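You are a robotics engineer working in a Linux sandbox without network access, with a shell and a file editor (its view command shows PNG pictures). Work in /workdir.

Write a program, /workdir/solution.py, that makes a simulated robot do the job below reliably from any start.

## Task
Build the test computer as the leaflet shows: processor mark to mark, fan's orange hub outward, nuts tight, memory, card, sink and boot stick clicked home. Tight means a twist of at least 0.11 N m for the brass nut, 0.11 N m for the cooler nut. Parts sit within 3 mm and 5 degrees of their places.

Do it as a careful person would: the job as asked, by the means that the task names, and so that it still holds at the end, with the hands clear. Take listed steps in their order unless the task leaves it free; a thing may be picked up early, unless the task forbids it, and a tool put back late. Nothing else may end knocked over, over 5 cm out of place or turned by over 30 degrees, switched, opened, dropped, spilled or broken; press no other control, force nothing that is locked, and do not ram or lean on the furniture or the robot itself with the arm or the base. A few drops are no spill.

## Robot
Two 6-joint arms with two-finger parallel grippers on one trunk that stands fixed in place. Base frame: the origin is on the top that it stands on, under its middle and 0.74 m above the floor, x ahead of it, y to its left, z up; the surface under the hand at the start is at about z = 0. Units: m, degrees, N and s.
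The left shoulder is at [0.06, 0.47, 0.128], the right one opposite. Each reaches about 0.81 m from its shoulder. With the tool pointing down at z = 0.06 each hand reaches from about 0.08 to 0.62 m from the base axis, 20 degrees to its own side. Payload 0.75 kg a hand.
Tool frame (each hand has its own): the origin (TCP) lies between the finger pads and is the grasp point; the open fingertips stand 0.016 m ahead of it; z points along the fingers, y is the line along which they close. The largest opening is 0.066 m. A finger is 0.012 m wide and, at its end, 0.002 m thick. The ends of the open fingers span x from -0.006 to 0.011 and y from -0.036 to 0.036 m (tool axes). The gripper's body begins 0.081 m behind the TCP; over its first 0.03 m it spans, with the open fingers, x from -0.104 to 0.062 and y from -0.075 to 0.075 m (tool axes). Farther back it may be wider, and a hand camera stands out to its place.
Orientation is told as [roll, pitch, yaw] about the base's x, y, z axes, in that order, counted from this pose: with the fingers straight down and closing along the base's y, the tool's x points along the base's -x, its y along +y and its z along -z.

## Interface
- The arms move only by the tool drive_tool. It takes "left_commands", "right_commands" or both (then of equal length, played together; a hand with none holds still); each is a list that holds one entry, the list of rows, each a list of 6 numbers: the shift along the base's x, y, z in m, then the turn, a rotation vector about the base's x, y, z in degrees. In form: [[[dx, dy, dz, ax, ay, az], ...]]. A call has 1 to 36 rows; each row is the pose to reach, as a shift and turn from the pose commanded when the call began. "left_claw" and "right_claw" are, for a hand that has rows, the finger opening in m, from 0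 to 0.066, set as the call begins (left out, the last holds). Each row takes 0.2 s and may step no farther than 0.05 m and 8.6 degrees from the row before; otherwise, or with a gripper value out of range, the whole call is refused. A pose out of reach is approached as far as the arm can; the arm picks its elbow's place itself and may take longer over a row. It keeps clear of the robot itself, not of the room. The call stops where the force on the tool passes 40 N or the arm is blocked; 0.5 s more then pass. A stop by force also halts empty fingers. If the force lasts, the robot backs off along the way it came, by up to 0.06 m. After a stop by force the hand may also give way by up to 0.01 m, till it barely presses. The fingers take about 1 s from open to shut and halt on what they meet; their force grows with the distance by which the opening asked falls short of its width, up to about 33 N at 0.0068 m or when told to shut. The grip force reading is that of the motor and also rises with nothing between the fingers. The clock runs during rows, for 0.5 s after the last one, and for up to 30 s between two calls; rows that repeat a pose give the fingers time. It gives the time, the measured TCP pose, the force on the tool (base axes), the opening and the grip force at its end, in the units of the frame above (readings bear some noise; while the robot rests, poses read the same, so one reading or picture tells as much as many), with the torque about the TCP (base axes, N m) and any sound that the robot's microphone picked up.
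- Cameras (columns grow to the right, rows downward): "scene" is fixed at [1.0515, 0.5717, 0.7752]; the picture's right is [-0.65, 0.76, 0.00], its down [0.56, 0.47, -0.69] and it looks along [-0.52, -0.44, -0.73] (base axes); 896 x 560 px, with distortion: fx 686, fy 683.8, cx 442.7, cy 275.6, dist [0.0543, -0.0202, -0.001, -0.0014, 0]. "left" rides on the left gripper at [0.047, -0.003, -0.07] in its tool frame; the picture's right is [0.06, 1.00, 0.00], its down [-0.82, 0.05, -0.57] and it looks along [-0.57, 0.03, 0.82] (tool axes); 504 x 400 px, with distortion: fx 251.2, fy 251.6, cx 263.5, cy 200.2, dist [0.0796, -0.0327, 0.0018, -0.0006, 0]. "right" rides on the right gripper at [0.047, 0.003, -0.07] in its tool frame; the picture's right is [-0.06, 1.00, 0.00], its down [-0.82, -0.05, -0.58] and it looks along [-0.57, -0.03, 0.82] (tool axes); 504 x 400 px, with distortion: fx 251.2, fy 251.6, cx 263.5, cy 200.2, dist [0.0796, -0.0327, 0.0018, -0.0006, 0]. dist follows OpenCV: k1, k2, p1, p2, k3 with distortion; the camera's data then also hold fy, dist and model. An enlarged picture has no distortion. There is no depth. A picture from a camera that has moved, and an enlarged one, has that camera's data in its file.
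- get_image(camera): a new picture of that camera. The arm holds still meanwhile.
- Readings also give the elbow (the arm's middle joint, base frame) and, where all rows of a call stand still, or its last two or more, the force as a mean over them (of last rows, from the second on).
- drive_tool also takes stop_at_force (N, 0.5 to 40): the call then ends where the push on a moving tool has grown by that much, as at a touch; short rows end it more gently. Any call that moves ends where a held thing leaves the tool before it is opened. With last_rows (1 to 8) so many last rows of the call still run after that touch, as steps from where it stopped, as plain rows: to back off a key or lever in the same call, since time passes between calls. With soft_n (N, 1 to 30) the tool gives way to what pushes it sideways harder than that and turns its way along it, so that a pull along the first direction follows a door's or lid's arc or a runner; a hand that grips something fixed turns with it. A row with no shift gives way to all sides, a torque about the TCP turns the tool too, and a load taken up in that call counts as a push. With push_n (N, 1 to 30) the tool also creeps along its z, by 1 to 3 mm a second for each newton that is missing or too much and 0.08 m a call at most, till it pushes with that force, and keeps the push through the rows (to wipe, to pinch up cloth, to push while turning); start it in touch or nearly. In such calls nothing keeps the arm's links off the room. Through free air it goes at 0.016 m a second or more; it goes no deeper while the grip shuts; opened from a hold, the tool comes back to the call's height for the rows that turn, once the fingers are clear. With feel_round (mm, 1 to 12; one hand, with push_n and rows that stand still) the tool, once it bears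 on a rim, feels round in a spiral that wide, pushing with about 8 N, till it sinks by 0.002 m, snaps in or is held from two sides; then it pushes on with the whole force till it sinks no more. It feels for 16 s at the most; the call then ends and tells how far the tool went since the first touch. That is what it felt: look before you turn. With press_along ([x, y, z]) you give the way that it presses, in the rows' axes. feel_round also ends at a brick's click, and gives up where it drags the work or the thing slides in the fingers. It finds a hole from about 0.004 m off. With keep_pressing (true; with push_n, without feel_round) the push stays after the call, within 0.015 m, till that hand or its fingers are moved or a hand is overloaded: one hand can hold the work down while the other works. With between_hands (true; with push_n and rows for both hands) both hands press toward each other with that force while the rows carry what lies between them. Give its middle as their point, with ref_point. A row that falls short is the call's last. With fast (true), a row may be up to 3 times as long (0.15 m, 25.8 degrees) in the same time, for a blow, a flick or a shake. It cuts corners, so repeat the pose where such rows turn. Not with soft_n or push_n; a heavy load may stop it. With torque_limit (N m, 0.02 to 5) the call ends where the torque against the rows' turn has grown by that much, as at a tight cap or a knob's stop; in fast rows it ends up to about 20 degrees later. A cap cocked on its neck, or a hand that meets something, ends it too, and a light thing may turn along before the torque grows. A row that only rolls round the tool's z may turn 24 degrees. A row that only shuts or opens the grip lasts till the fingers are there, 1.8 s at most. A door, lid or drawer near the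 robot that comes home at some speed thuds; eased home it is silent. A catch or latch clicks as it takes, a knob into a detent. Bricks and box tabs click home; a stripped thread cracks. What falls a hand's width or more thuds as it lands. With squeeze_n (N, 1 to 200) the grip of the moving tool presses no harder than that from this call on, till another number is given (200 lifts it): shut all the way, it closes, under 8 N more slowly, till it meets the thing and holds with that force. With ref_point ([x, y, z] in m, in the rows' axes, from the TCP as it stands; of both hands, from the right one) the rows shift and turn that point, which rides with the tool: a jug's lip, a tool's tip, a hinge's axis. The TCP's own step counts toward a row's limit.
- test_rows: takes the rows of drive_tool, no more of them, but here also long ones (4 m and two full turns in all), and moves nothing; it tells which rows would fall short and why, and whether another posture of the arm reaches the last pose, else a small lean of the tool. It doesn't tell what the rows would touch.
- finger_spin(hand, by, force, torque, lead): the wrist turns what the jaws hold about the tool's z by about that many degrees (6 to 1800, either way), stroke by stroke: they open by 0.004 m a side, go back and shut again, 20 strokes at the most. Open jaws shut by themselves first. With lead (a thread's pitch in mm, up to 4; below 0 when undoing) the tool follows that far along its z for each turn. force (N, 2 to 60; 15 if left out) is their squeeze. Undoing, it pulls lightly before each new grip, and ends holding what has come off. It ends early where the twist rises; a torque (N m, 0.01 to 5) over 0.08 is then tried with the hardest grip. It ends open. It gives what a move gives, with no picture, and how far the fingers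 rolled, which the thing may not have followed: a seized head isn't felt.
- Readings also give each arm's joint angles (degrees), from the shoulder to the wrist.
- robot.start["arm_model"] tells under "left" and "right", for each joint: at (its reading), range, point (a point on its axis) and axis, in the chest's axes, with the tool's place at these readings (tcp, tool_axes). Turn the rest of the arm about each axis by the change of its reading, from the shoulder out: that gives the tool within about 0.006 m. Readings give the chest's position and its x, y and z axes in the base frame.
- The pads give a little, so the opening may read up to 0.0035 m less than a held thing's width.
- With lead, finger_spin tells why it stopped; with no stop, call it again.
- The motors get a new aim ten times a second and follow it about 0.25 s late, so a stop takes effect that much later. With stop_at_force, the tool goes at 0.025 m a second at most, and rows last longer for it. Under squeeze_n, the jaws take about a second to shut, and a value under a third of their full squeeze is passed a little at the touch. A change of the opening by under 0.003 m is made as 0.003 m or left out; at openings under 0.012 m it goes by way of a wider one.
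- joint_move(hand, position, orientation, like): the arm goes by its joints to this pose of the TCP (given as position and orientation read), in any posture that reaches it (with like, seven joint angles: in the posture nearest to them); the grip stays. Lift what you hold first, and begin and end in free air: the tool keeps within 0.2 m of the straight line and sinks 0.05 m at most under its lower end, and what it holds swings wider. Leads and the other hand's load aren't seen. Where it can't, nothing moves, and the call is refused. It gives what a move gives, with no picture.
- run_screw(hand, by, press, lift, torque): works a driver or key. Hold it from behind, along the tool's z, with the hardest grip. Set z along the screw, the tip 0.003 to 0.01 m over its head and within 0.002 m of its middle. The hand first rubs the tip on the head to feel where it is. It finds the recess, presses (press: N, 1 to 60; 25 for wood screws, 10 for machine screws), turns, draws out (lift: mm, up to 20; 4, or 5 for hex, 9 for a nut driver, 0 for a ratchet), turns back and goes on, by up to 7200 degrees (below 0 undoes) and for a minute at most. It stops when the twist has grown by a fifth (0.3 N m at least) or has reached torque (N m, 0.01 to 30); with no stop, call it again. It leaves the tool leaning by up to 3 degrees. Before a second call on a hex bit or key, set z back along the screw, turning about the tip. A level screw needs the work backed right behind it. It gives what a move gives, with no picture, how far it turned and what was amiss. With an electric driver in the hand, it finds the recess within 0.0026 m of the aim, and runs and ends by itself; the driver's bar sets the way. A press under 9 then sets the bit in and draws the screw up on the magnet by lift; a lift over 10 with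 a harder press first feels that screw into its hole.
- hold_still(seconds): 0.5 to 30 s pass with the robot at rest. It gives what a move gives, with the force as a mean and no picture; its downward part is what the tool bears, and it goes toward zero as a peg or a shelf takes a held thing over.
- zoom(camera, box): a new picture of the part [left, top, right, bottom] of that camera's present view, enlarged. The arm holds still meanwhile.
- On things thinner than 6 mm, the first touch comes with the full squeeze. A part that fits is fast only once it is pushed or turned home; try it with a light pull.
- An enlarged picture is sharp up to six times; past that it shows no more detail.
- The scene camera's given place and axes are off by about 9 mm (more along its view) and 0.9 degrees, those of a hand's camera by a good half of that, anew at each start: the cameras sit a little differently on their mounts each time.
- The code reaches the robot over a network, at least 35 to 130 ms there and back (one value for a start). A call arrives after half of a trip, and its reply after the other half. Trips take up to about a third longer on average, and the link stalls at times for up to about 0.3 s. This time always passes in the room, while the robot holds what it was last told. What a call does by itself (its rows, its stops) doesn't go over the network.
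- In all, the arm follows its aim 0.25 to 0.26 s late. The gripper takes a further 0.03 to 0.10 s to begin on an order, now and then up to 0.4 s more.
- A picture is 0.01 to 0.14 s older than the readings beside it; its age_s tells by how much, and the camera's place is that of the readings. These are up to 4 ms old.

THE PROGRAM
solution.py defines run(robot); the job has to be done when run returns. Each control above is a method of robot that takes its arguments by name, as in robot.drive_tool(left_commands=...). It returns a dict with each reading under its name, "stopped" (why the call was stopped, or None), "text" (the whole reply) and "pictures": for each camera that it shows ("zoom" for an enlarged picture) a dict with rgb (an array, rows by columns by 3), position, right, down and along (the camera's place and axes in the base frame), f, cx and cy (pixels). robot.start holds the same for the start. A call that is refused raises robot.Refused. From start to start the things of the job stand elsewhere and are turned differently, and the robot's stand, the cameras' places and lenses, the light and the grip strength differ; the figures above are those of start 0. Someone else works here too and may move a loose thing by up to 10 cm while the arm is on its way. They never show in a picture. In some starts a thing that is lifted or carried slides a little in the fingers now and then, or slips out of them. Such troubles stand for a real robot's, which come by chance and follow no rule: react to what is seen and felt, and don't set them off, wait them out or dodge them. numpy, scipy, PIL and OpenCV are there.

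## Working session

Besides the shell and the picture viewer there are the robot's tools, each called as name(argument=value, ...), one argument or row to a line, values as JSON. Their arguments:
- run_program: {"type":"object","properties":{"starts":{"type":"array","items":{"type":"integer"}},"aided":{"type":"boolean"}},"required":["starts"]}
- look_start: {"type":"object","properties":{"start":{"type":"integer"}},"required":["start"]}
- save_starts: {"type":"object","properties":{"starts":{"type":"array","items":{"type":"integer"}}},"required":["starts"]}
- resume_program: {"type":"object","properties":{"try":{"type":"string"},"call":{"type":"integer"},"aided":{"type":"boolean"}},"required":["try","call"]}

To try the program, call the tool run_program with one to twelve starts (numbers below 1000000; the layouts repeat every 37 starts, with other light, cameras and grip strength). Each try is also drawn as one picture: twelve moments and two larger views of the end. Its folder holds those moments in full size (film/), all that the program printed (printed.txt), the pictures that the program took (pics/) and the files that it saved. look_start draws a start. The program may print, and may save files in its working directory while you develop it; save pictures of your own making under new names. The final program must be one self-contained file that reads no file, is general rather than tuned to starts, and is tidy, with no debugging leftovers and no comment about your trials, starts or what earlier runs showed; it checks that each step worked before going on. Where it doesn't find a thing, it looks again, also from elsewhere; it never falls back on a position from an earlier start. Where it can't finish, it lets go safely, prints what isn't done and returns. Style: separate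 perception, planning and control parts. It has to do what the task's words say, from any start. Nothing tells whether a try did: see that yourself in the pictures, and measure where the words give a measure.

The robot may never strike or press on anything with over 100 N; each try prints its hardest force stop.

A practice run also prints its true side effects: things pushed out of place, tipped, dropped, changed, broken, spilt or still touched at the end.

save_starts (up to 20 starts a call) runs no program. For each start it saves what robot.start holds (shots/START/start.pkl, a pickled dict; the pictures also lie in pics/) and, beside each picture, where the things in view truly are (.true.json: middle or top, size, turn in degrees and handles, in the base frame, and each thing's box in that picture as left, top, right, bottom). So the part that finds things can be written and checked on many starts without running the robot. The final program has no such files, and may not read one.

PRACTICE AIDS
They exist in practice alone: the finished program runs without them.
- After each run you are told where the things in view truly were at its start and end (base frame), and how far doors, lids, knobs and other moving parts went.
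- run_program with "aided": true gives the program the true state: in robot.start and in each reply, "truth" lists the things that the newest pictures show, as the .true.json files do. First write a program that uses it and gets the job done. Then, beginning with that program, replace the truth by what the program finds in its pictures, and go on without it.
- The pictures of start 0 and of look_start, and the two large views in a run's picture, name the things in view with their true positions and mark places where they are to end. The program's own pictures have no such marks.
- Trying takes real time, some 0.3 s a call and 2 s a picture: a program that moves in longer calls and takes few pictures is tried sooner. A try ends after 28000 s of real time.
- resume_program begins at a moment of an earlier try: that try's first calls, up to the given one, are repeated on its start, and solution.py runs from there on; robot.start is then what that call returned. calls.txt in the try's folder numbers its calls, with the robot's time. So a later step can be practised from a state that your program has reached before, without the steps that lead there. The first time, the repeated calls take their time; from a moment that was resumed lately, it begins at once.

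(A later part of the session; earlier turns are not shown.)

```bash
cd /workdir; cat solution.py; cat lg; cat dev/src.py; cat dev/ed.py; ls dev
```

```text
import sys; sys.path.insert(0,'/workdir/dev')
from src import *
PLAN={199:([0,8,9,5,7],[],[]),236:([0,8,9,1],[1],[]),203:([0,1,2,14,8,9],[1,14],[]),201:([0,1,2,14,8,9],[2],[]),202:([0,8,9,1,2],[1],[]),186:([0,8,9,2,14],[14],[]),
 191:([0,5,7,10,11,12],[],[]),192:([0,5,7,10,11,12],[],[]),185:([0,5,7,9,10],[9],[]),188:([0,5,7,8],[8],[('main board',70,(-50,280))]),
 194:([0,11,16,15],[],[('memory stick',40),('slim drive',35),('boot stick',40)]),195:([0,13,3,7,10],[],[('main board',45),('video card',30),('fan',45)])}
def run(robot):
    robot,n,J=begin(robot); robot.cap=850
    steps,tight,drops=PLAN[n]
    real=J.tighten; J.tighten=lambda nut: real(nut) if any(J.seated[nut].base is J.steps[i].seat.base and np.linalg.norm(J.seated[nut].local[:3,3]-J.steps[i].seat.local[:3,3])<.002 for i in tight) else None
    for d in drops: sabotage(J,*d)
    say=sys.stdout; sys.stdout=OUT[0]
    try: drive_steps(robot,n,J,steps)
    finally: sys.stdout=say
    print('not done',[i for i in steps if J.steps[i] not in J.done])
#!/bin/bash
# lg RUN [pattern-from] [n]: filtered log
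grep -v -E '#|crept|guess|haul|stroke |travel|stops so far|^.[0-9]+ [0-9]+. (lower|push|at grasp|sight) ' runs/$1/log.txt | sed -e 's/np.True_/T/g; s/np.False_/F/g; s/  */ /g' | cut -c1-170
import glob,os,sys,time,pickle,json
for f in sorted(glob.glob('/workdir/src/*.py')): exec(compile(open(f).read(),f,'exec'))
from lib import load_pic, save
np.set_printoptions(precision=2,suppress=True,linewidth=190)
def start(n): return pickle.load(open(f'/workdir/shots/{n}/start.pkl','rb'))
def tile(ims,cols):
    h=max(i.shape[0] for i in ims); w=max(i.shape[1] for i in ims); rows=-(-len(ims)//cols)
    out=np.zeros((h*rows,w*cols,3),np.uint8)
    for k,i in enumerate(ims): out[k//cols*h:k//cols*h+i.shape[0],k%cols*w:k%cols*w+i.shape[1]]=i
    return out
def draw(v,bodies,others=[],col=(255,0,255),im=None,spacing=5):
    im=v.rgb.copy() if im is None else im
    o=outline(v,bodies,others,spacing,limit=20000)
    for p in v.project(o.points)[0]: cv2.circle(im,(int(round(p[0]*16)),int(round(p[1]*16))),8,col,-1,cv2.LINE_AA,4)
    return im
def wire(v,bodies,col=(0,255,0),im=None):
    im=v.rgb.copy() if im is None else im
    for sh,T in bodies:
        for s in sh.solids:
            p,d=v.project(carry(T,s.corners*MM))
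            if d.min()>.01: cv2.polylines(im,[cv2.convexHull((p*16).astype(np.int32))],True,col,1,cv2.LINE_AA,4)
    return im
DEBUG=False; NOTED=[]; EYES=[None]; OUT=[sys.stdout]; REC=[None]
def log(*a): print(*([f'[{REC[0].n} {REC[0].t:.0f}]'] if REC[0] else []),*[np.round(x,2) if isinstance(x,(float,np.floating)) else x for x in a],file=OUT[0],flush=True)
def note(kind,*a):
    """dev log: writes a line and, for fits, keeps an overlay"""
    if kind in('measure','fingers'):
        v,root,things,F,seen=a; cam=getattr(v.camera,'label','?'); k=len(NOTED); NOTED.append(1)
        log(f'   #{k} {cam} {getattr(root,"name","fingers")}: {"ok" if seen else "NO"} s={F.support:.2f} n={F.count} z={F.surprise:.1f}',np.round(F.step[:3]/MM,1),np.round(F.step[3:]/DEG,1))
        if things and REC[0]:
            keep=v.pose; v.pose=inverse(F.change)@keep
            im=draw(v,[t.body for t in things],[(s,inverse(F.change)@T) for s,T in EYES[0].occluders(v,things)],spacing=6); v.pose=keep
            cv2.imwrite(f'ov/{k:03d}.jpg',im[...,::-1],[1,85])
    else: log(kind,*a)
class TimeUp(BaseException): pass
class Rec:
    cap=1e9
    def __init__(s,robot):
        s.r=robot; s.start=robot.start; s.Refused=robot.Refused; s.n=0; s.t=robot.start['t']; REC[0]=s; OUT[0]=open('log.txt','w'); os.makedirs('ov',exist_ok=True)
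        s.f=open('log.pkl','wb'); pickle.dump(('start',{},robot.start),s.f); s.snap=None
    def __getattr__(s,n):
        def f(**k):
            if s.t>s.cap: raise TimeUp()
            S=s.snap() if s.snap and n=='zoom' else None
            r=getattr(s.r,n)(**k); s.n+=1; s.t=r.get('t',s.t); rr=dict(r); rr['pictures']={c:{**p,'rgb':cv2.imencode('.jpg',p['rgb'],[1,95])[1]} for c,p in (r.get('pictures') or {}).items()}; rr['snap']=S
            pickle.dump((n,k,rr),s.f); s.f.flush()
            if r.get('stopped'): log('   STOPPED',r['stopped'])
            extra=[l for l in r['text'].split('\n') if not l.startswith(('t:','left_','right_','chest','left joints','right joints'))]
            if extra and n not in('zoom','get_image'): log('   TEXT',' | '.join(extra)[:300])
            return r
        return f
def loadlog(run,decode=True):
    L=[]
    with open(f'/workdir/runs/{run}/log.pkl','rb') as f:
        try:
            while 1: L.append(pickle.load(f))
        except EOFError: pass
    if len(L)==1: L=L[0]
    for n,k,r in L[1:]:
        for p in r['pictures'].values():
            if decode: p['rgb']=cv2.imdecode(p['rgb'],1)
    return L
def ovs(run,ks,cols=3,name='ov'):
    ims=[cv2.imread(f'/workdir/runs/{run}/ov/{k:03d}.jpg')[...,::-1] for k in ks]
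    ims=[np.ascontiguousarray(i[:,130:-130] if i.shape[1]>600 else cv2.resize(i,(636,500),interpolation=cv2.INTER_CUBIC)) for i in ims]
    for i,k in zip(ims,ks): cv2.putText(i,str(k),(5,20),0,.7,(255,255,0),2)
    save(tile(ims,cols),name)
def label(w,eyes):
    w.scene.label='scene'; EYES[0]=eyes
    for h,a in w.arms.items(): a.camera.label=h
def dump(w,hands,name='state.pkl'):
    """picklable snapshot of the estimate"""
    idx={id(n):i for i,n in enumerate(w.estimate.nodes)}
    S=dict(cov=w.estimate.covariance.copy(),nodes=[{k:(idx.get(id(v)) if k=='parent' else v) for k,v in vars(n).items() if k in('parent','local','joints','offsets','known','moved','haunts')} for n in w.estimate.nodes],
           hands={x.name:{k:v for k,v in vars(x).items() if k in('learnt','unsure','load','held_width','command','exact')} for x in hands.values()},open={h:a.opening for h,a in w.arms.items()},mount={h:a.mount for h,a in w.arms.items()})
    if name: pickle.dump(S,open(name,'wb'))
    return pickle.loads(pickle.dumps(S))
def restore(w,hands,S):
    w.estimate.covariance=S['cov'].copy()
    for n,d in zip(w.estimate.nodes,S['nodes']):
        for k,v in d.items(): setattr(n,k,(None if v is None else w.estimate.nodes[v]) if k=='parent' else v)
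        if 'joints' in d: n.place(n.joints)
    for x in hands.values(): vars(x).update(S['hands'][x.name])
    for h,a in w.arms.items(): a.opening=S['open'][h]; a.mount=S.get('mount',{}).get(h,a.mount)

def from_truth(w,n):
    """dev only: put scattered parts where the saved truth has them"""
    T=json.load(open(f'/workdir/shots/{n%37}/pics/000_scene.true.json'))['things']; F=next(t for t in T if t['name']=='test frame')
    lay=inverse(at(F['centre'][0]*1e3,F['centre'][1]*1e3,0,F['yaw']-90))
    for nm,parts in(('cooler fan',[w.fan]),('tower cooler',[w.cooler]),('chipset sink',[w.sink]),('brass nut',w.brass_nuts),('cooler nut',w.cooler_nuts)):
        for t,p in zip([t for t in T if t['name']==nm],parts):
            P=lay@at(t['centre'][0]*1e3,t['centre'][1]*1e3,t['foot_top_z'][0]*1e3,0 if 'nut' in nm else t['yaw']-90)
            if np.linalg.norm(P[:2,3]-p.local[:2,3])>.008 and nm!='tower cooler' or np.linalg.norm(P[:2,3]-p.local[:2,3])>.02: p.local=P; p.moved=True; w.estimate.loosen(p,spread((1.5,1.5,.3),(.3,.3,1)))
def begin(robot):
    """dev: wrap the robot"""
    robot=Rec(robot); n=int(os.getcwd().split('start')[-1])
    J=Job(robot,first_look(robot)); label(J.world,J.eyes); robot.snap=lambda:dump(J.world,J.skills.hands,None)
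    return robot,n,J
def dd(a,b): return np.round(np.r_[difference(a,b)]/np.repeat([MM,DEG],3),1)

def sabotage(J,part,height,side=(0,0),tilt=(0,0)):
    """dev: let a part fall once, shortly after it is taken, to exercise the recovery"""
    S=J.skills; real=S.take; done=[]
    def take(p,stance):
        real(p,stance)
        if (p is part or p.name==part) and not done:
            done.append(1); hand=S.hands[stance.arm]
            T=shift(np.r_[side,height-30]*MM)@turn_about(np.r_[tilt,0]*DEG,p.middle)@hand.tool
            if height>30: hand.slide(raised((height-30)*MM)(hand.tool))
            hand.slide(T); log('DROP',p.name,dd(at(),p.pose))
            hand.play([hand.command],hand.held_width+(0.012 if any(tilt) else 0.005)); hand.play([hand.command],0)
    S.take=take
def drive_steps(robot,n,J,steps,go_on=True):
    import traceback,resource
    try:
        try: J.survey()
        except Exception as e: log('FAILED survey',traceback.format_exc()[-900:]); print('survey',repr(e)); return
        for i in steps:
            log('=====',i,J.steps[i].title)
            try: J.carry_out(J.steps[i])
            except Exception as e:
                log('FAILED',traceback.format_exc()[-900:]); print(i,repr(e))
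                try: J.finish()
                except Exception: log('FAILED finish',traceback.format_exc()[-700:]); return
                if i==0: return
        log('===== end'); J.finish()
    except TimeUp: log('TIME UP'); print('time up')
    finally: log('RSS',resource.getrusage(0).ru_maxrss//1024,'cpu',time.process_time())

def offline(run,i=None,decode=False):
    """dev: a Job in the state of a logged zoom call"""
    L=loadlog(run,decode) if isinstance(run,str) else run
    class R: start=L[0][2]
    J=Job(R,R.start); label(J.world,J.eyes)
    if i is not None:
        while L[i][2].get('snap') is None: i+=1
        restore(J.world,J.skills.hands,L[i][2]['snap'])
    return L,J,J.world
def logged_view(L,w,i):
    n,k,r=L[i]; p=dict(r['pictures']['zoom'])
    if p['rgb'].ndim<3: p['rgb']=cv2.imdecode(p['rgb'],1)
    return View(p,w.scene if k['camera']=='scene' else w.arms[k['camera']].camera)
def raws(run,idx,cols=3,name='t',size=(504,396)):
    L=loadlog(run,False) if isinstance(run,str) else run; ims=[]
    for i in idx:
        p=L[i][2]['pictures'].get('zoom')
        if p is None: continue
        im=cv2.imdecode(p['rgb'],1)
        if im.shape[1]>600: im=im[:,90:-90]
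        im=cv2.resize(im,size); cv2.putText(im,str(i),(5,20),0,.7,(255,255,0),2); ims.append(im)
    save(tile(ims,cols),name)
def sub(f,a,b,n=1):
    f='/workdir/src/'+f if not f.startswith('/') else f
    s=open(f).read(); assert s.count(a)>=1,(f,a); assert n!=1 or s.count(a)==1,(f,a,s.count(a)); open(f,'w').write(s.replace(a,b))
def cut(f,a,b,new):
    """replace from the start of a up to (not including) b"""
    f='/workdir/src/'+f; s=open(f).read(); assert s.count(a)==1,(f,a,s.count(a)); i=s.index(a); j=len(s) if b is None else s.index(b,i+1); open(f,'w').write(s[:i]+new+s[j:])
__pycache__
ba.py
dry.py
ed.py
feas.py
fing.py
he.py
kin.py
lib.py
mfit.py
model0.py
model1.py
model2.py
mosaic.py
rec.py
servo.py
servo2.py
src.py
steps.py
times.py
```

```bash
cd /workdir; cat src/i_skills.py
```

```text
# ======================================================================================
# Control: finding, taking, passing, setting in, pressing and screwing
# ======================================================================================

GRIPPED = spread((0.7, 0.4, 0.7), (1.2, 2.0, 1.2))
SLIPPED = spread((0.4, 0.1, 0.4), (0.3, 1.0, 0.3))
SLID = spread((4, 0.3, 4), (1, 7, 1))
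SWUNG = spread((10, 0.3, 10), (1, 22, 1))
LET_GO = spread(0.8, 1.2)
SEATED = spread((0.4, 0.4, 0.15), (0.15, 0.15, 0.4))
THREAD_PITCH = 0.7 * MM
TIGHT_TWIST = 0.08
BENCH_HALVES = [box((-300, 215), ys, (0, 60), None).corners * MM for ys in ((150, 540), (-520, -150), (-180, 180))]
LOOKOUTS = np.array([(x, y, 0) for x in (-230, -90, 40, 150) for y in range(-480, 481, 160) if x > -200 or abs(y) > 300]) * MM


class Missing(Trouble):
    """A part isn't where it was thought to be."""


def weights_for(kind, height=1.0):
    """How much the shifts and turns of a part matter as it is set in."""
    half = (kind.shape.high - kind.shape.low) / 2
    tilts = np.maximum(0.5 * half[1::-1], 0.036 + 0.6 * kind.mouth * MM)
    return np.r_[1, 1, height, tilts, 0.008 if len(kind.alike) > 4 else np.clip(half[:2].max(), 0.022, 0.075)]


def clearance(part, seat):
    """How high a part stands above its seat, at the highest corner of its foot."""
    corners = part.shape.corners
    foot = [part.kind.middle] if len(part.kind.alike) > 4 else corners[corners[:, 2] < part.kind.middle[2]]
    return (carry(part.pose, np.array(foot)) - carry(seat.pose, np.array(foot)))[:, 2].max()


class Skills:
    def __init__(self, robot, world, eyes):
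        self.world, self.eyes, self.estimate = world, eyes, world.estimate
        self.hands = {arm: Hand(robot, world, arm) for arm in world.arms.values()}

    @property
    def clock(self):
        return max(hand.reply["t"] for hand in self.hands.values())

    def rest(self, arm):
        if np.linalg.norm(arm.tool.pose[:3, 3] - rest_pose(arm)[:3, 3]) > 0.03:
            self.hands[arm].travel(rest_pose(arm))

    def use(self, arm):
        """An arm's hand, once the other arm has made room."""
        self.rest(self.world.other(arm))
        return self.hands[arm]

    def withdraw(self):
        """Lift the hands off whatever they were at."""
        for hand in self.hands.values():
            with suppress(Trouble):
                if hand.tool[2, 3] < 0.17:
                    hand.slide(raised(0.02)(hand.tool))
                hand.get_clear(0, 12 * MM)

    def holds(self, part):
        arm = self.world.holder(part)
        return arm is not None and self.hands[arm].held_width is not None

    def look_at(self, point, distance, bearing=None, arms=None):
        """Bring a free hand's camera to bear on a point. Tells the hand's name, or None if none gets there."""
        free = [arm for arm in arms or self.hands if self.hands[arm].held_width is None]
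        for arm in sorted(free, key=lambda arm: np.linalg.norm(arm.shoulder.pose[:3, 3] - point)):
            tool = lookout(self.world, arm, point, distance, bearing)
            if tool is not None:
                self.use(arm).travel(tool, WIDEST)
                return arm.name
        return None

    def views(self, near, reach):
        """Views of the bench within reach of a point: first the scene camera's, then the hands', the nearest first."""
        def nearest(points):
            return sorted(points, key=lambda point: np.linalg.norm(np.reshape(point, (-1, 3)).mean(axis=0) - near))

        for arm in self.hands:
            self.rest(arm)
        local = reach < 0.3
        for corners in [near + reach * box((-1, 1), (-1, 1), (0, 0.3), None).corners] if local else nearest(BENCH_HALVES):
            yield "scene", self.eyes.view("scene", corners)
        around = [near + 0.06 * way for way in (0 * X, X, -X, Y, -Y)]
        for point in around if local else nearest(LOOKOUTS):
            camera = self.look_at(point, 0.27)
            if camera:
                yield camera, self.eyes.view(camera)

    def examine(self, part):
        """Look at a part from several sides to learn just how it lies. Tells whether it is really there."""
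        sights = [self.eyes.sight_of("scene", part)]
        for side in (1, -1):
            camera = self.look_at(part.middle, 0.14 + 1.2 * part.kind.size, unit(0.2 * X + 0.5 * side * Y - Z))
            if camera:
                sights.insert(0, self.eyes.sight_of(camera, part))
        return self.eyes.locate(part, sights)

    def search(self, part, rounds):
        """Find a part in rounds of (reach from its last place, whether it may have fallen), and others on the way."""
        near, last, ruled_out = part.middle * [1, 1, 0], part.pose, []
        for reach, fallen in rounds:
            for camera, view in self.views(near, reach):
                self.eyes.measure(view, self.world.table, self.eyes.fixtures(), effort=2)
                sought = [part] if fallen else [each for each in self.world.unknown if each.kind.stands or each is part]
                self.eyes.spot(camera, view, sought, near, reach, fallen, ruled_out)
                if part.known and (not fallen or self.examine(part)):
                    return
                if part.known:
                    ruled_out.append(part.middle)
                    part.known, part.local = False, last
        raise Missing(f"the {part.name} isn't found")

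    def orient(self, part):
        """Settle by its colours which way round a part lies whose outline doesn't tell."""
        if self.eyes.tell_apart("scene", part):
            return
        slant = 0.8 if part.shape.high[2] > 0.05 else 0.1
        for side, distance in ((1, 0.19), (-1, 0.19), (1, 0.25), (-1, 0.25)):
            camera = self.look_at(part.middle, distance, unit(side * slant * part.pose[:3, 1] - 0.6 * Z))
            if camera and self.eyes.tell_apart(camera, part):
                return
        print(f"It isn't clear which way round the {part.name} lies.")

    def in_hand(self, part, doubt):
        """A covariance given at the pads and in the tool's axes, as one of a held part's errors."""
        tool = inverse(part.local)
        return restated(doubt, tool[:3, :3], carry(tool, PAD))

    def tool_for(self, part, place):
        return place @ inverse(part.local)

    def grip(self, hand, part, stance):
        """Shut the fingers on a part. They centre it and square it."""
        before, opening = hand.arm.opening, hand.shut()
        note("grip", part.name, opening / MM, stance.width / MM, hand.reply[hand.name + "_grip_force"])
        if not max(stance.width - 4 * MM, MM) < opening < stance.width + 4 * MM:
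            hand.open(before)
            hand.slide(backed(hand.tool, 0.03) if self.world.holder(part) else raised(0.03)(hand.tool))
            raise Missing(f"the fingers missed the {part.name}")
        off = inverse(hand.tool) @ part.pose @ stance.grasp
        step = np.r_[carry(off, PAD) - PAD, rotvec(off)] * [1, 0, 1, 0, 1, 0]
        self.estimate.attach(part, hand.arm.tool, motion(step, PAD) @ inverse(stance.grasp), spread(0, 0))
        self.estimate.loosen(part, self.in_hand(part, GRIPPED))
        hand.load, hand.held_width, part.moved = part.kind.weight, min(opening, stance.width), True

    def check_held(self, hand, part):
        """See how a part sits in the hand, even if it has slid or swung. One that the fingers hide counts as unmoved."""
        before = part.local
        for camera, slack, effort in ((hand.name, SLIPPED, 2), (hand.name, SLID, 3), ("scene", SLID, 3),
                                      (hand.name, SWUNG, 8), ("scene", SWUNG, 8)):
            if slack is SWUNG:
                hand.shut()
            if self.eyes.inspect(camera, part, None, self.in_hand(part, slack), effort=effort, least=0.45 + 0.007 * effort)[1]:
                if gap(PAD[None], [(part.shape, part.local)], 0.01) < 6 * MM or part.kind is CONTACT_FRAME:
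                    return
                self.estimate.attach(part, part.parent, before, spread(0, 0))
                self.estimate.loosen(part, self.in_hand(part, GRIPPED))
        note("UNSEEN in hand", part.name)

    def has_slid(self, part, stance):
        """Whether a part sits in the hand so far from the planned grasp that the plan no longer holds."""
        move, turn = difference(stance.grasp @ shift(PAD), inverse(part.local) @ shift(PAD))
        return np.linalg.norm(move) > 3.5 * MM or np.linalg.norm(turn) > 7 * DEG

    def straddle(self, hand, part, stance, opening):
        """Bring the open fingers round a part from above. Tips that are to end close over the ground feel for it."""
        grasp, top = inverse(part.pose) @ stance.tool, carry(part.pose, part.shape.corners)[:, 2].max()
        rise = min(max(top - carry(stance.tool, PAD)[2], 0), 0.025) + 8 * MM
        hand.travel(raised(rise + 13 * MM)(stance.tool), opening)
        for attempt in range(3):
            if not any(self.eyes.confirm(camera, part) for camera in (hand.name, "scene")):
                raise Missing(f"the {part.name} isn't where it was")
            target = part.pose @ grasp
            tips = carry(target, np.r_[TIP + Y * opening / 2, TIP - Y * opening / 2])
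            grounded = gap(tips - 1.7 * MM * Z, self.world.bodies([part]), MM) < 0
            hand.settle(raised(rise)(target), 1.2 * MM, weights=EVEN * [1, 1, 0.4, 1, 1, 1])
            hand.nudge(raised(MM * (1 + grounded))(target), wary=True)
            if hand.miss(target)[2] > -5.5 * MM:
                left = hand.settle(raised(MM * grounded)(target), 0.6 * MM, carry(target, PAD), tries=3, wary=True)
                if grounded:
                    hand.nudge(raised(-MM)(target), push=-1.5 * Z)
                note("at grasp", left / MM, grounded, hand.miss(target)[:3] / MM, hand.force)
                if hand.miss(target)[2] > -(2.2 + 0.5 * attempt) * MM:
                    return
            note("BLOCKED", hand.miss(target)[:3] / MM, hand.force)
            hand.nudge(raised(rise + 10 * MM)(target))
        raise Missing(f"the fingers don't get round the {part.name}")

    def take(self, part, stance):
        hand = self.use(stance.arm)
        stance.arm.tried.append(stance.tool)
        self.straddle(hand, part, stance, roomy_opening(self.world, part, stance))
        part.haunts.append(part.pose)
        perched = part.kind.screws and self.world.table.shape.top_near(part.middle[:2]) > (TRAY_FLOOR + 2) * MM
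        self.grip(hand, part, stance)
        if perched:
            for tool in plan_wiggle(self.world, hand.arm, part):
                hand.slide(tool, free=False)
                note("wiggle", hand.miss(tool) / np.repeat([MM, DEG], 3), hand.force, hand.reply[hand.name + "_torque"], hand.arm.opening / MM)
        hand.slide(raised(0.03)(hand.tool))
        self.check_held(hand, part)
        note("taken", hand.force, hand.arm.opening / MM, dd(inverse(stance.grasp), part.local))

    def stand_up(self, part):
        """Turn a part that lies on its broad side onto a narrow one, from where the fingers can take it."""
        swing = (plan_rearing if part.kind is CARD else plan_tipping)(self.world, part)
        note("SWING", swing.arm.name, swing.cost, dd(at(), swing.before), dd(at(), swing.after), swing.tools[0][:3, 2], swing.tools[-1][:3, 2])
        hand, start = self.use(swing.arm), inverse(swing.before) @ swing.tools[0]
        if part.kind is CARD:
            self.straddle(hand, part, Stance(swing.arm, start, 0, swing.before, 0), opened(0, 8 * MM))
            hand.shut()
        else:
            hand.travel(raised(0.03)(swing.tools[0]), 0)
            if not self.eyes.confirm(hand.name, part):
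                raise Missing(f"the {part.name} isn't where it was")
            hand.settle(part.pose @ start, 0.8 * MM, wary=True)
        change = part.pose @ inverse(swing.before)
        tools, after = change @ swing.tools, change @ swing.after
        part.haunts += [part.pose, after]
        hand.follow(hand.arm.joints_for(tools[1:])[0], longest=10 * MM, shortest=5 * MM, free=False)
        hand.nudge(tools[-1], push=-Z)
        note("swung", hand.miss(tools[-1])[:3] / MM, hand.force, hand.arm.opening / MM)
        self.estimate.attach(part, self.world.table, after, ASTRAY)
        self.part_with(hand, part, opened(0, 12 * MM) if part.kind is CARD else 0)
        if not self.examine(part):
            raise Missing(f"the {part.name} doesn't stand")

    def pass_over(self, part, giving, taking):
        """One hand holds a part out and the other takes it."""
        giver, taker = self.use(giving.arm), self.hands[taking.arm]
        giver.travel(self.tool_for(part, giving.place))
        self.check_held(giver, part)
        taker.travel(backed(part.pose @ taking.grasp, 0.04), opened(taking.width, TAKING))
        for distance in (0.02, 0.0):
            self.eyes.inspect(taker.name, part, None, effort=2)
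            target = backed(part.pose @ taking.grasp, distance)
            left = taker.settle(target, 0.8 * MM, carry(target, PAD), tries=4)
            note("meet", left / MM, taker.force, giver.force)
        self.grip(taker, part, taking)
        giver.open(opened(giving.width, LEAVING))
        giver.slide(backed(giver.tool, 0.05))
        self.check_held(taker, part)
        note("passed", dd(inverse(taking.grasp), part.local))

    def offset(self, part, seat):
        """How far a part's foot is from its seat."""
        return part.pose[:3, 3] - seat.pose[:3, 3]

    def sight(self, hand, part, seat, cameras=2, slack=SLIPPED):
        """Look from the hand and from the scene camera how a held part stands to its seat."""
        self.estimate.loosen(self.world.frame, JOSTLED)
        self.estimate.loosen(part, self.in_hand(part, slack))
        seen = np.array([self.eyes.inspect(camera, part, seat.base, places=[seat.pose], effort=1 if slack is SLIPPED else 3)
                         for camera in (hand.name, "scene")[:cameras]])
        if not seen[:, 1].any():
            self.check_held(hand, part)
        note("sight", seen.ravel() * 1, dd(seat.pose, part.pose))
        return seen[:, 0].any()

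    def lower(self, hand, part, seat, height, force, aside=np.zeros(3), sideways=0.0):
        """Go down to a height above the seat, or press with a force on what is met before. Tells the offset reached."""
        target = self.tool_for(part, shift(aside + Z * height) @ seat.pose)
        focus = carry(part.pose, np.array(part.kind.focus) * MM)
        hand.nudge(target, focus, weights_for(part.kind), unit(aside) * sideways - Z * force)
        note("lower", height / MM, force, aside[:2] / MM, sideways, dd(seat.pose, part.pose), hand.force)
        return self.offset(part, seat)

    def hover(self, hand, part, seat, height, aside=np.zeros(3), tolerance=0.5 * MM):
        place = shift(aside + Z * height) @ seat.pose
        focus = carry(place, np.array(part.kind.focus) * MM)
        return hand.settle(self.tool_for(part, place), tolerance, focus, weights_for(part.kind, 0.3), 3)

    def part_with(self, hand, part, opening):
        """Open the fingers and lift them clear of a part."""
        hand.open(opening)
        above = carry(part.pose, part.shape.corners)[:, 2].max() - carry(hand.tool, TIP)[:, 2].min()
        hand.slide(raised(np.clip(above + 0.012, 0.028, 0.05))(hand.tool))

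    def let_go(self, hand, part, base, width):
        stance = Stance(hand.arm, inverse(part.local), width, part.pose, 0)
        self.estimate.attach(part, base, inverse(base.pose) @ part.pose, LET_GO)
        self.part_with(hand, part, roomy_opening(self.world, part, stance))

    def set_down(self, part, stance, base, height=14 * MM):
        """Leave a held part on something for a while."""
        hand, seat = self.use(stance.arm), Seat(base, inverse(base.pose) @ stance.place)
        hand.travel(self.tool_for(part, raised(height)(seat.pose)))
        self.sight(hand, part, seat, 1)
        self.hover(hand, part, seat, height - 11 * MM, tolerance=MM)
        part.haunts.append(seat.pose)
        for _ in range(3):
            if self.lower(hand, part, seat, -0.5 * MM, 1.5)[2] < 1.5 * MM:
                break
        self.let_go(hand, part, base, stance.width)
        if seat.local[2, 2] > 0.99:
            self.estimate.attach(part, base, upright(part.local, seat.local), LET_GO)

    def park(self, part, stance):
        world = self.world
        base = world.board if world.board.parent is world.frame else world.frame
        self.set_down(part, stance, world.table if abs(stance.place[1, 3]) > TRAY_Y[0] * MM else base)

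    def put_aside(self, part):
        """Put a held part back into its holder, or lay it on the bare table."""
        self.set_down(part, plan_aside(self.world, part), self.world.table, 0.035)

    def rub(self, hand, part, seat, reach, slack):
        """Press a part lightly on its seat and push it this way and that. Tells whether it gets into the seat's mouth:
        if it sinks, rests low, or is held from all sides."""
        mouth, snug = part.kind.mouth * MM, part.kind.snug * MM
        offset, spots = self.offset(part, seat), []
        first = offset[2]
        for turn in (0, 180, 90, 270, 45, 225, 135, 315):
            way = rot(Z * turn * DEG) @ seat.pose[:3, 0]
            for sideways in (1.0, 2.5):
                offset = self.lower(hand, part, seat, offset[2] - 1.5 * MM, 3, reach * way, sideways)
                depth = (mouth - offset[2] + slack) / (mouth - snug)
                if np.linalg.norm(offset[:2]) > 4 * MM:
                    return False
                if offset[2] < mouth - 3.5 * MM or depth > 0.3 and first - offset[2] > 0.6 * (mouth - snug):
                    return np.linalg.norm(offset[:2]) < 2.8 * MM
                if depth > 0.58 or offset @ way > 0.7 * reach:
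                    break
            spots.append(offset[:2])
            if len(spots) >= 4 and depth > (0.35 if np.ptp(spots[-4:], axis=0).max() < 0.9 * reach else 0.58):
                return True
        return False

    def enter(self, hand, part, seat):
        """Feel a held part into the mouth of its seat, with a fresh look before each new try."""
        mouth = part.kind.mouth * MM
        for attempt in range(5):
            if attempt:
                hand.nudge(self.tool_for(part, raised(mouth + 4 * MM)(seat.pose)))
                self.estimate.loosen(self.world.frame, 16 * JOSTLED)
                self.sight(hand, part, seat, slack=SLID if attempt % 2 == 0 else 4 * SLIPPED)
            left = self.hover(hand, part, seat, mouth + 2 * MM)
            note("enter", attempt, left / MM)
            offset = self.lower(hand, part, seat, max(mouth - 5 * MM, -MM), 2)
            if offset[2] < mouth - 3.5 * MM and np.linalg.norm(offset[:2]) < 2.5 * MM:
                return
            if self.rub(hand, part, seat, (1.3 + 0.35 * attempt) * MM, 0.2 * attempt * MM):
                return
        raise Trouble(f"the {part.name} doesn't go into its place")

    def approach(self, hand, part, seat):
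        """Bring a held part close over its seat, and see how the two stand to each other."""
        mouth, aside = part.kind.mouth * MM, seat.pose[:3, :3] @ part.kind.aside * MM
        for _ in range(3):
            hand.travel(self.tool_for(part, shift(aside + Z * (mouth + 14 * MM)) @ seat.pose))
            if self.sight(hand, part, seat):
                self.hover(hand, part, seat, mouth + 4 * MM, aside / 3, MM)
                self.sight(hand, part, seat)
                return
            self.eyes.find_frame()
        raise Trouble(f"the place for the {part.name} isn't seen")

    def set_in(self, part, seat, stance):
        """Put a held part into its seat and let go of it. Tells whether it clicked."""
        hand, kind = self.use(stance.arm), part.kind
        bottom = max(kind.let_go, kind.snug) * MM
        stance.arm.tried.append(stance.tool)
        self.approach(hand, part, seat)
        part.haunts.append(raised(kind.snug * MM)(seat.pose))
        hand.heard = ""
        for attempt in range(3):
            self.enter(hand, part, seat)
            for force in (2, 3, 5):
                if self.offset(part, seat)[2] > bottom + 4 * MM:
                    self.lower(hand, part, seat, bottom + 2 * MM, force)
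            for force in (0,) if kind.let_go else (4, 6):
                if self.lower(hand, part, seat, bottom - 0.5 * MM, force)[2] < bottom + MM:
                    break
            clicked = kind.clicks and self.push_home(hand, part.pose[:3, 3])
            height = self.offset(part, seat)[2]
            if kind.clicks and not clicked:
                hand.ease()
                self.sight(hand, part, seat, slack=SLID)
                height = clearance(part, seat) + max(np.linalg.norm(self.offset(part, seat)[:2]) - 2 * MM, 0)
            if clicked or height < bottom + (1.2 + 0.7 * attempt + 0.5 * kind.let_go) * MM:
                self.let_go(hand, part, seat.base, stance.width)
                return clicked
            note("STUCK", dd(seat.pose, part.pose))
            hand.nudge(self.tool_for(part, raised((kind.mouth + 4) * MM)(seat.pose)))
            self.sight(hand, part, seat, slack=SLID)
        raise Trouble(f"the {part.name} sticks in its place")

    def review(self, camera, part, seat, height):
        """Look how a part sits that has been let go, and tell whether it is in its seat, at a height above it."""
        expected = raised(height)(seat.local)
        self.estimate.attach(part, seat.base, expected, restated(spread(1.2, 1.8), np.eye(3), part.kind.middle))
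        self.estimate.loosen(self.world.frame, JOSTLED)
        seen = [self.eyes.inspect(name, part, seat.base, effort=2)[1] for name in (camera, "scene")]
        if not any(seen) and not self.eyes.confirm(camera, part, ASTRAY):
            raise Missing(f"the {part.name} isn't seen in its place")
        most = min(0.65 * (part.kind.mouth * MM - height) + 0.3 * MM, 3.5 * MM)
        sits = np.linalg.norm(self.offset(part, seat)[:2]) < 2.8 * MM and clearance(part, seat) - height < most
        note("REVIEW", part.name, seen, sits, height / MM, clearance(part, seat) / MM, dd(seat.pose, part.pose))
        return sits

    def note_seated(self, part, seat, height=0.0):
        """From now on take a part to sit squarely in its seat, within the seat's play."""
        play = np.clip(part.local[:3, 3] - seat.local[:3, 3], -0.5 * MM, 0.5 * MM) * [1, 1, 0]
        self.estimate.attach(part, seat.base, shift(play + Z * height) @ seat.local, SEATED)

    def push_home(self, hand, point, most=48):
        """Push straight down ever harder until a click is heard, or the hand sinks because something slides."""
        start = hand.tool
        for force in range(8, most + 1, 4):
            if hand.heard_click or start[2, 3] - hand.tool[2, 3] > 7 * MM:
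                break
            hand.nudge(raised(hand.tool[2, 3] - start[2, 3] - MM)(start), point, push=-Z * force)
            note("push", force, dd(start, hand.tool), hand.force)
        return hand.heard_click

    def press(self, part, stance, most=48):
        """Press on a part with the tips of the shut fingers. Tells whether it clicked."""
        hand = self.use(stance.arm)
        hand.travel(raised(14 * MM)(stance.tool), 0)
        self.eyes.confirm(hand.name, part)
        target = part.pose @ stance.grasp
        hand.settle(raised(2.5 * MM)(target), 0.6 * MM)
        hand.heard = ""
        hand.nudge(raised(-MM)(target), push=-3 * Z)
        clicked = self.push_home(hand, carry(hand.tool, PAD), most)
        hand.ease()
        hand.slide(raised(0.025)(hand.tool))
        return clicked

    def screw(self, nut, seat, stance, angle):
        """Run a nut down its stud stroke by stroke, and go on until the hardest grip slips on it."""
        hand, turned = self.use(stance.arm), inverse(seat.pose) @ stance.place
        first, feed = self.offset(nut, seat)[2], THREAD_PITCH * angle / (360 * DEG)
        last = max(3, int(np.ceil(200 * DEG / angle)))

        def place(height):
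            self.estimate.attach(nut, seat.base, raised(max(height, 0))(seat.local @ turned), SEATED)

        place(0)
        opening = roomy_opening(self.world, nut, replace(stance, place=nut.pose), self.arc(nut, stance, angle))
        opening = min(opening, opened(stance.width, 4 * MM))
        place(first)
        stance.arm.tried.append(stance.tool)
        self.straddle(hand, nut, replace(stance, place=nut.pose), opening)
        twists, tight, free = [], False, hand.free_twist
        for height in np.arange(first - feed, -3.5 * THREAD_PITCH, -feed):
            place(height + feed)
            self.swivel(hand, raised(-0.7 * MM)(self.arc(nut, stance, angle)), 0, 1, 2 * (height < THREAD_PITCH))
            twists.append(hand.twist)
            if hand.arm.opening < stance.width - 4 * MM:
                break
            if first > 2 * THREAD_PITCH:
                free = np.median(twists[:max(int(0.7 * first / feed), 2)])
            note("stroke", height / MM, twists[-1], hand.force, hand.arm.opening / MM)
            tight = height < -0.4 * THREAD_PITCH and np.median(twists[-last:]) - free > TIGHT_TWIST
            place(height)
            if tight:
                break
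            self.swivel(hand, self.arc(nut, stance, angle)[::-1], opening, 2)
            if len(twists) % (2 * last) == 0 and self.eyes.confirm(hand.name, nut, SEATED):
                note("NUT", height / MM, dd(seat.pose, nut.pose))
        hand.free_twist = free
        self.part_with(hand, nut, opening)
        note("TWIST", tight, free, opening / MM, np.array(twists[-2 * last:]) - free)
        return tight

    def arc(self, nut, stance, angle):
        tools = [nut.pose @ pose(rot(-Z * turn)) @ stance.grasp for turn in np.linspace(0, angle, int(angle / (7 * DEG)) + 2)]
        return np.array(tools)

    def swivel(self, hand, tools, claw, before, after=0):
        """Set the fingers and go along an arc round a nut, the faster the less the hand leans."""
        stride = STRIDE * np.clip(2.6 - np.arccos(-tools[0, 2, 2]) / (22 * DEG), 1.25, 2.6)
        hand.follow(hand.arm.joints_for(tools)[0], claw, stride, stride, False, before, after)

    def drag_frame(self, stance, move):
        """Pull the frame over the table by one of its standoffs."""
        hand, frame = self.use(stance.arm), self.world.frame
        hand.travel(raised(0.025)(stance.tool), opened(stance.width, 2 * TAKING))
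        self.eyes.measure(self.eyes.view(hand.name), frame, slack=JOSTLED)
        target = frame.pose @ stance.grasp
        hand.settle(target, MM)
        hand.shut()
        start = hand.tool[:3, 3]
        hand.haul(shift(move) @ hand.tool)
        frame.local, frame.moved = shift((hand.tool[:3, 3] - start) * [1, 1, 0]) @ frame.local, True
        hand.open(opened(stance.width, 2 * TAKING))
        hand.slide(raised(0.04)(hand.tool))
        self.estimate.loosen(frame, restated(spread((2, 2, 0.05), (0.02, 0.02, 2)), np.eye(3), carry(stance.grasp, PAD)))
        for camera in ("scene", hand.name):
            self.eyes.measure(self.eyes.view(camera, carry(frame.pose, frame.shape.corners)), frame, effort=3)
        note("frame", dd(at(), frame.local))
```

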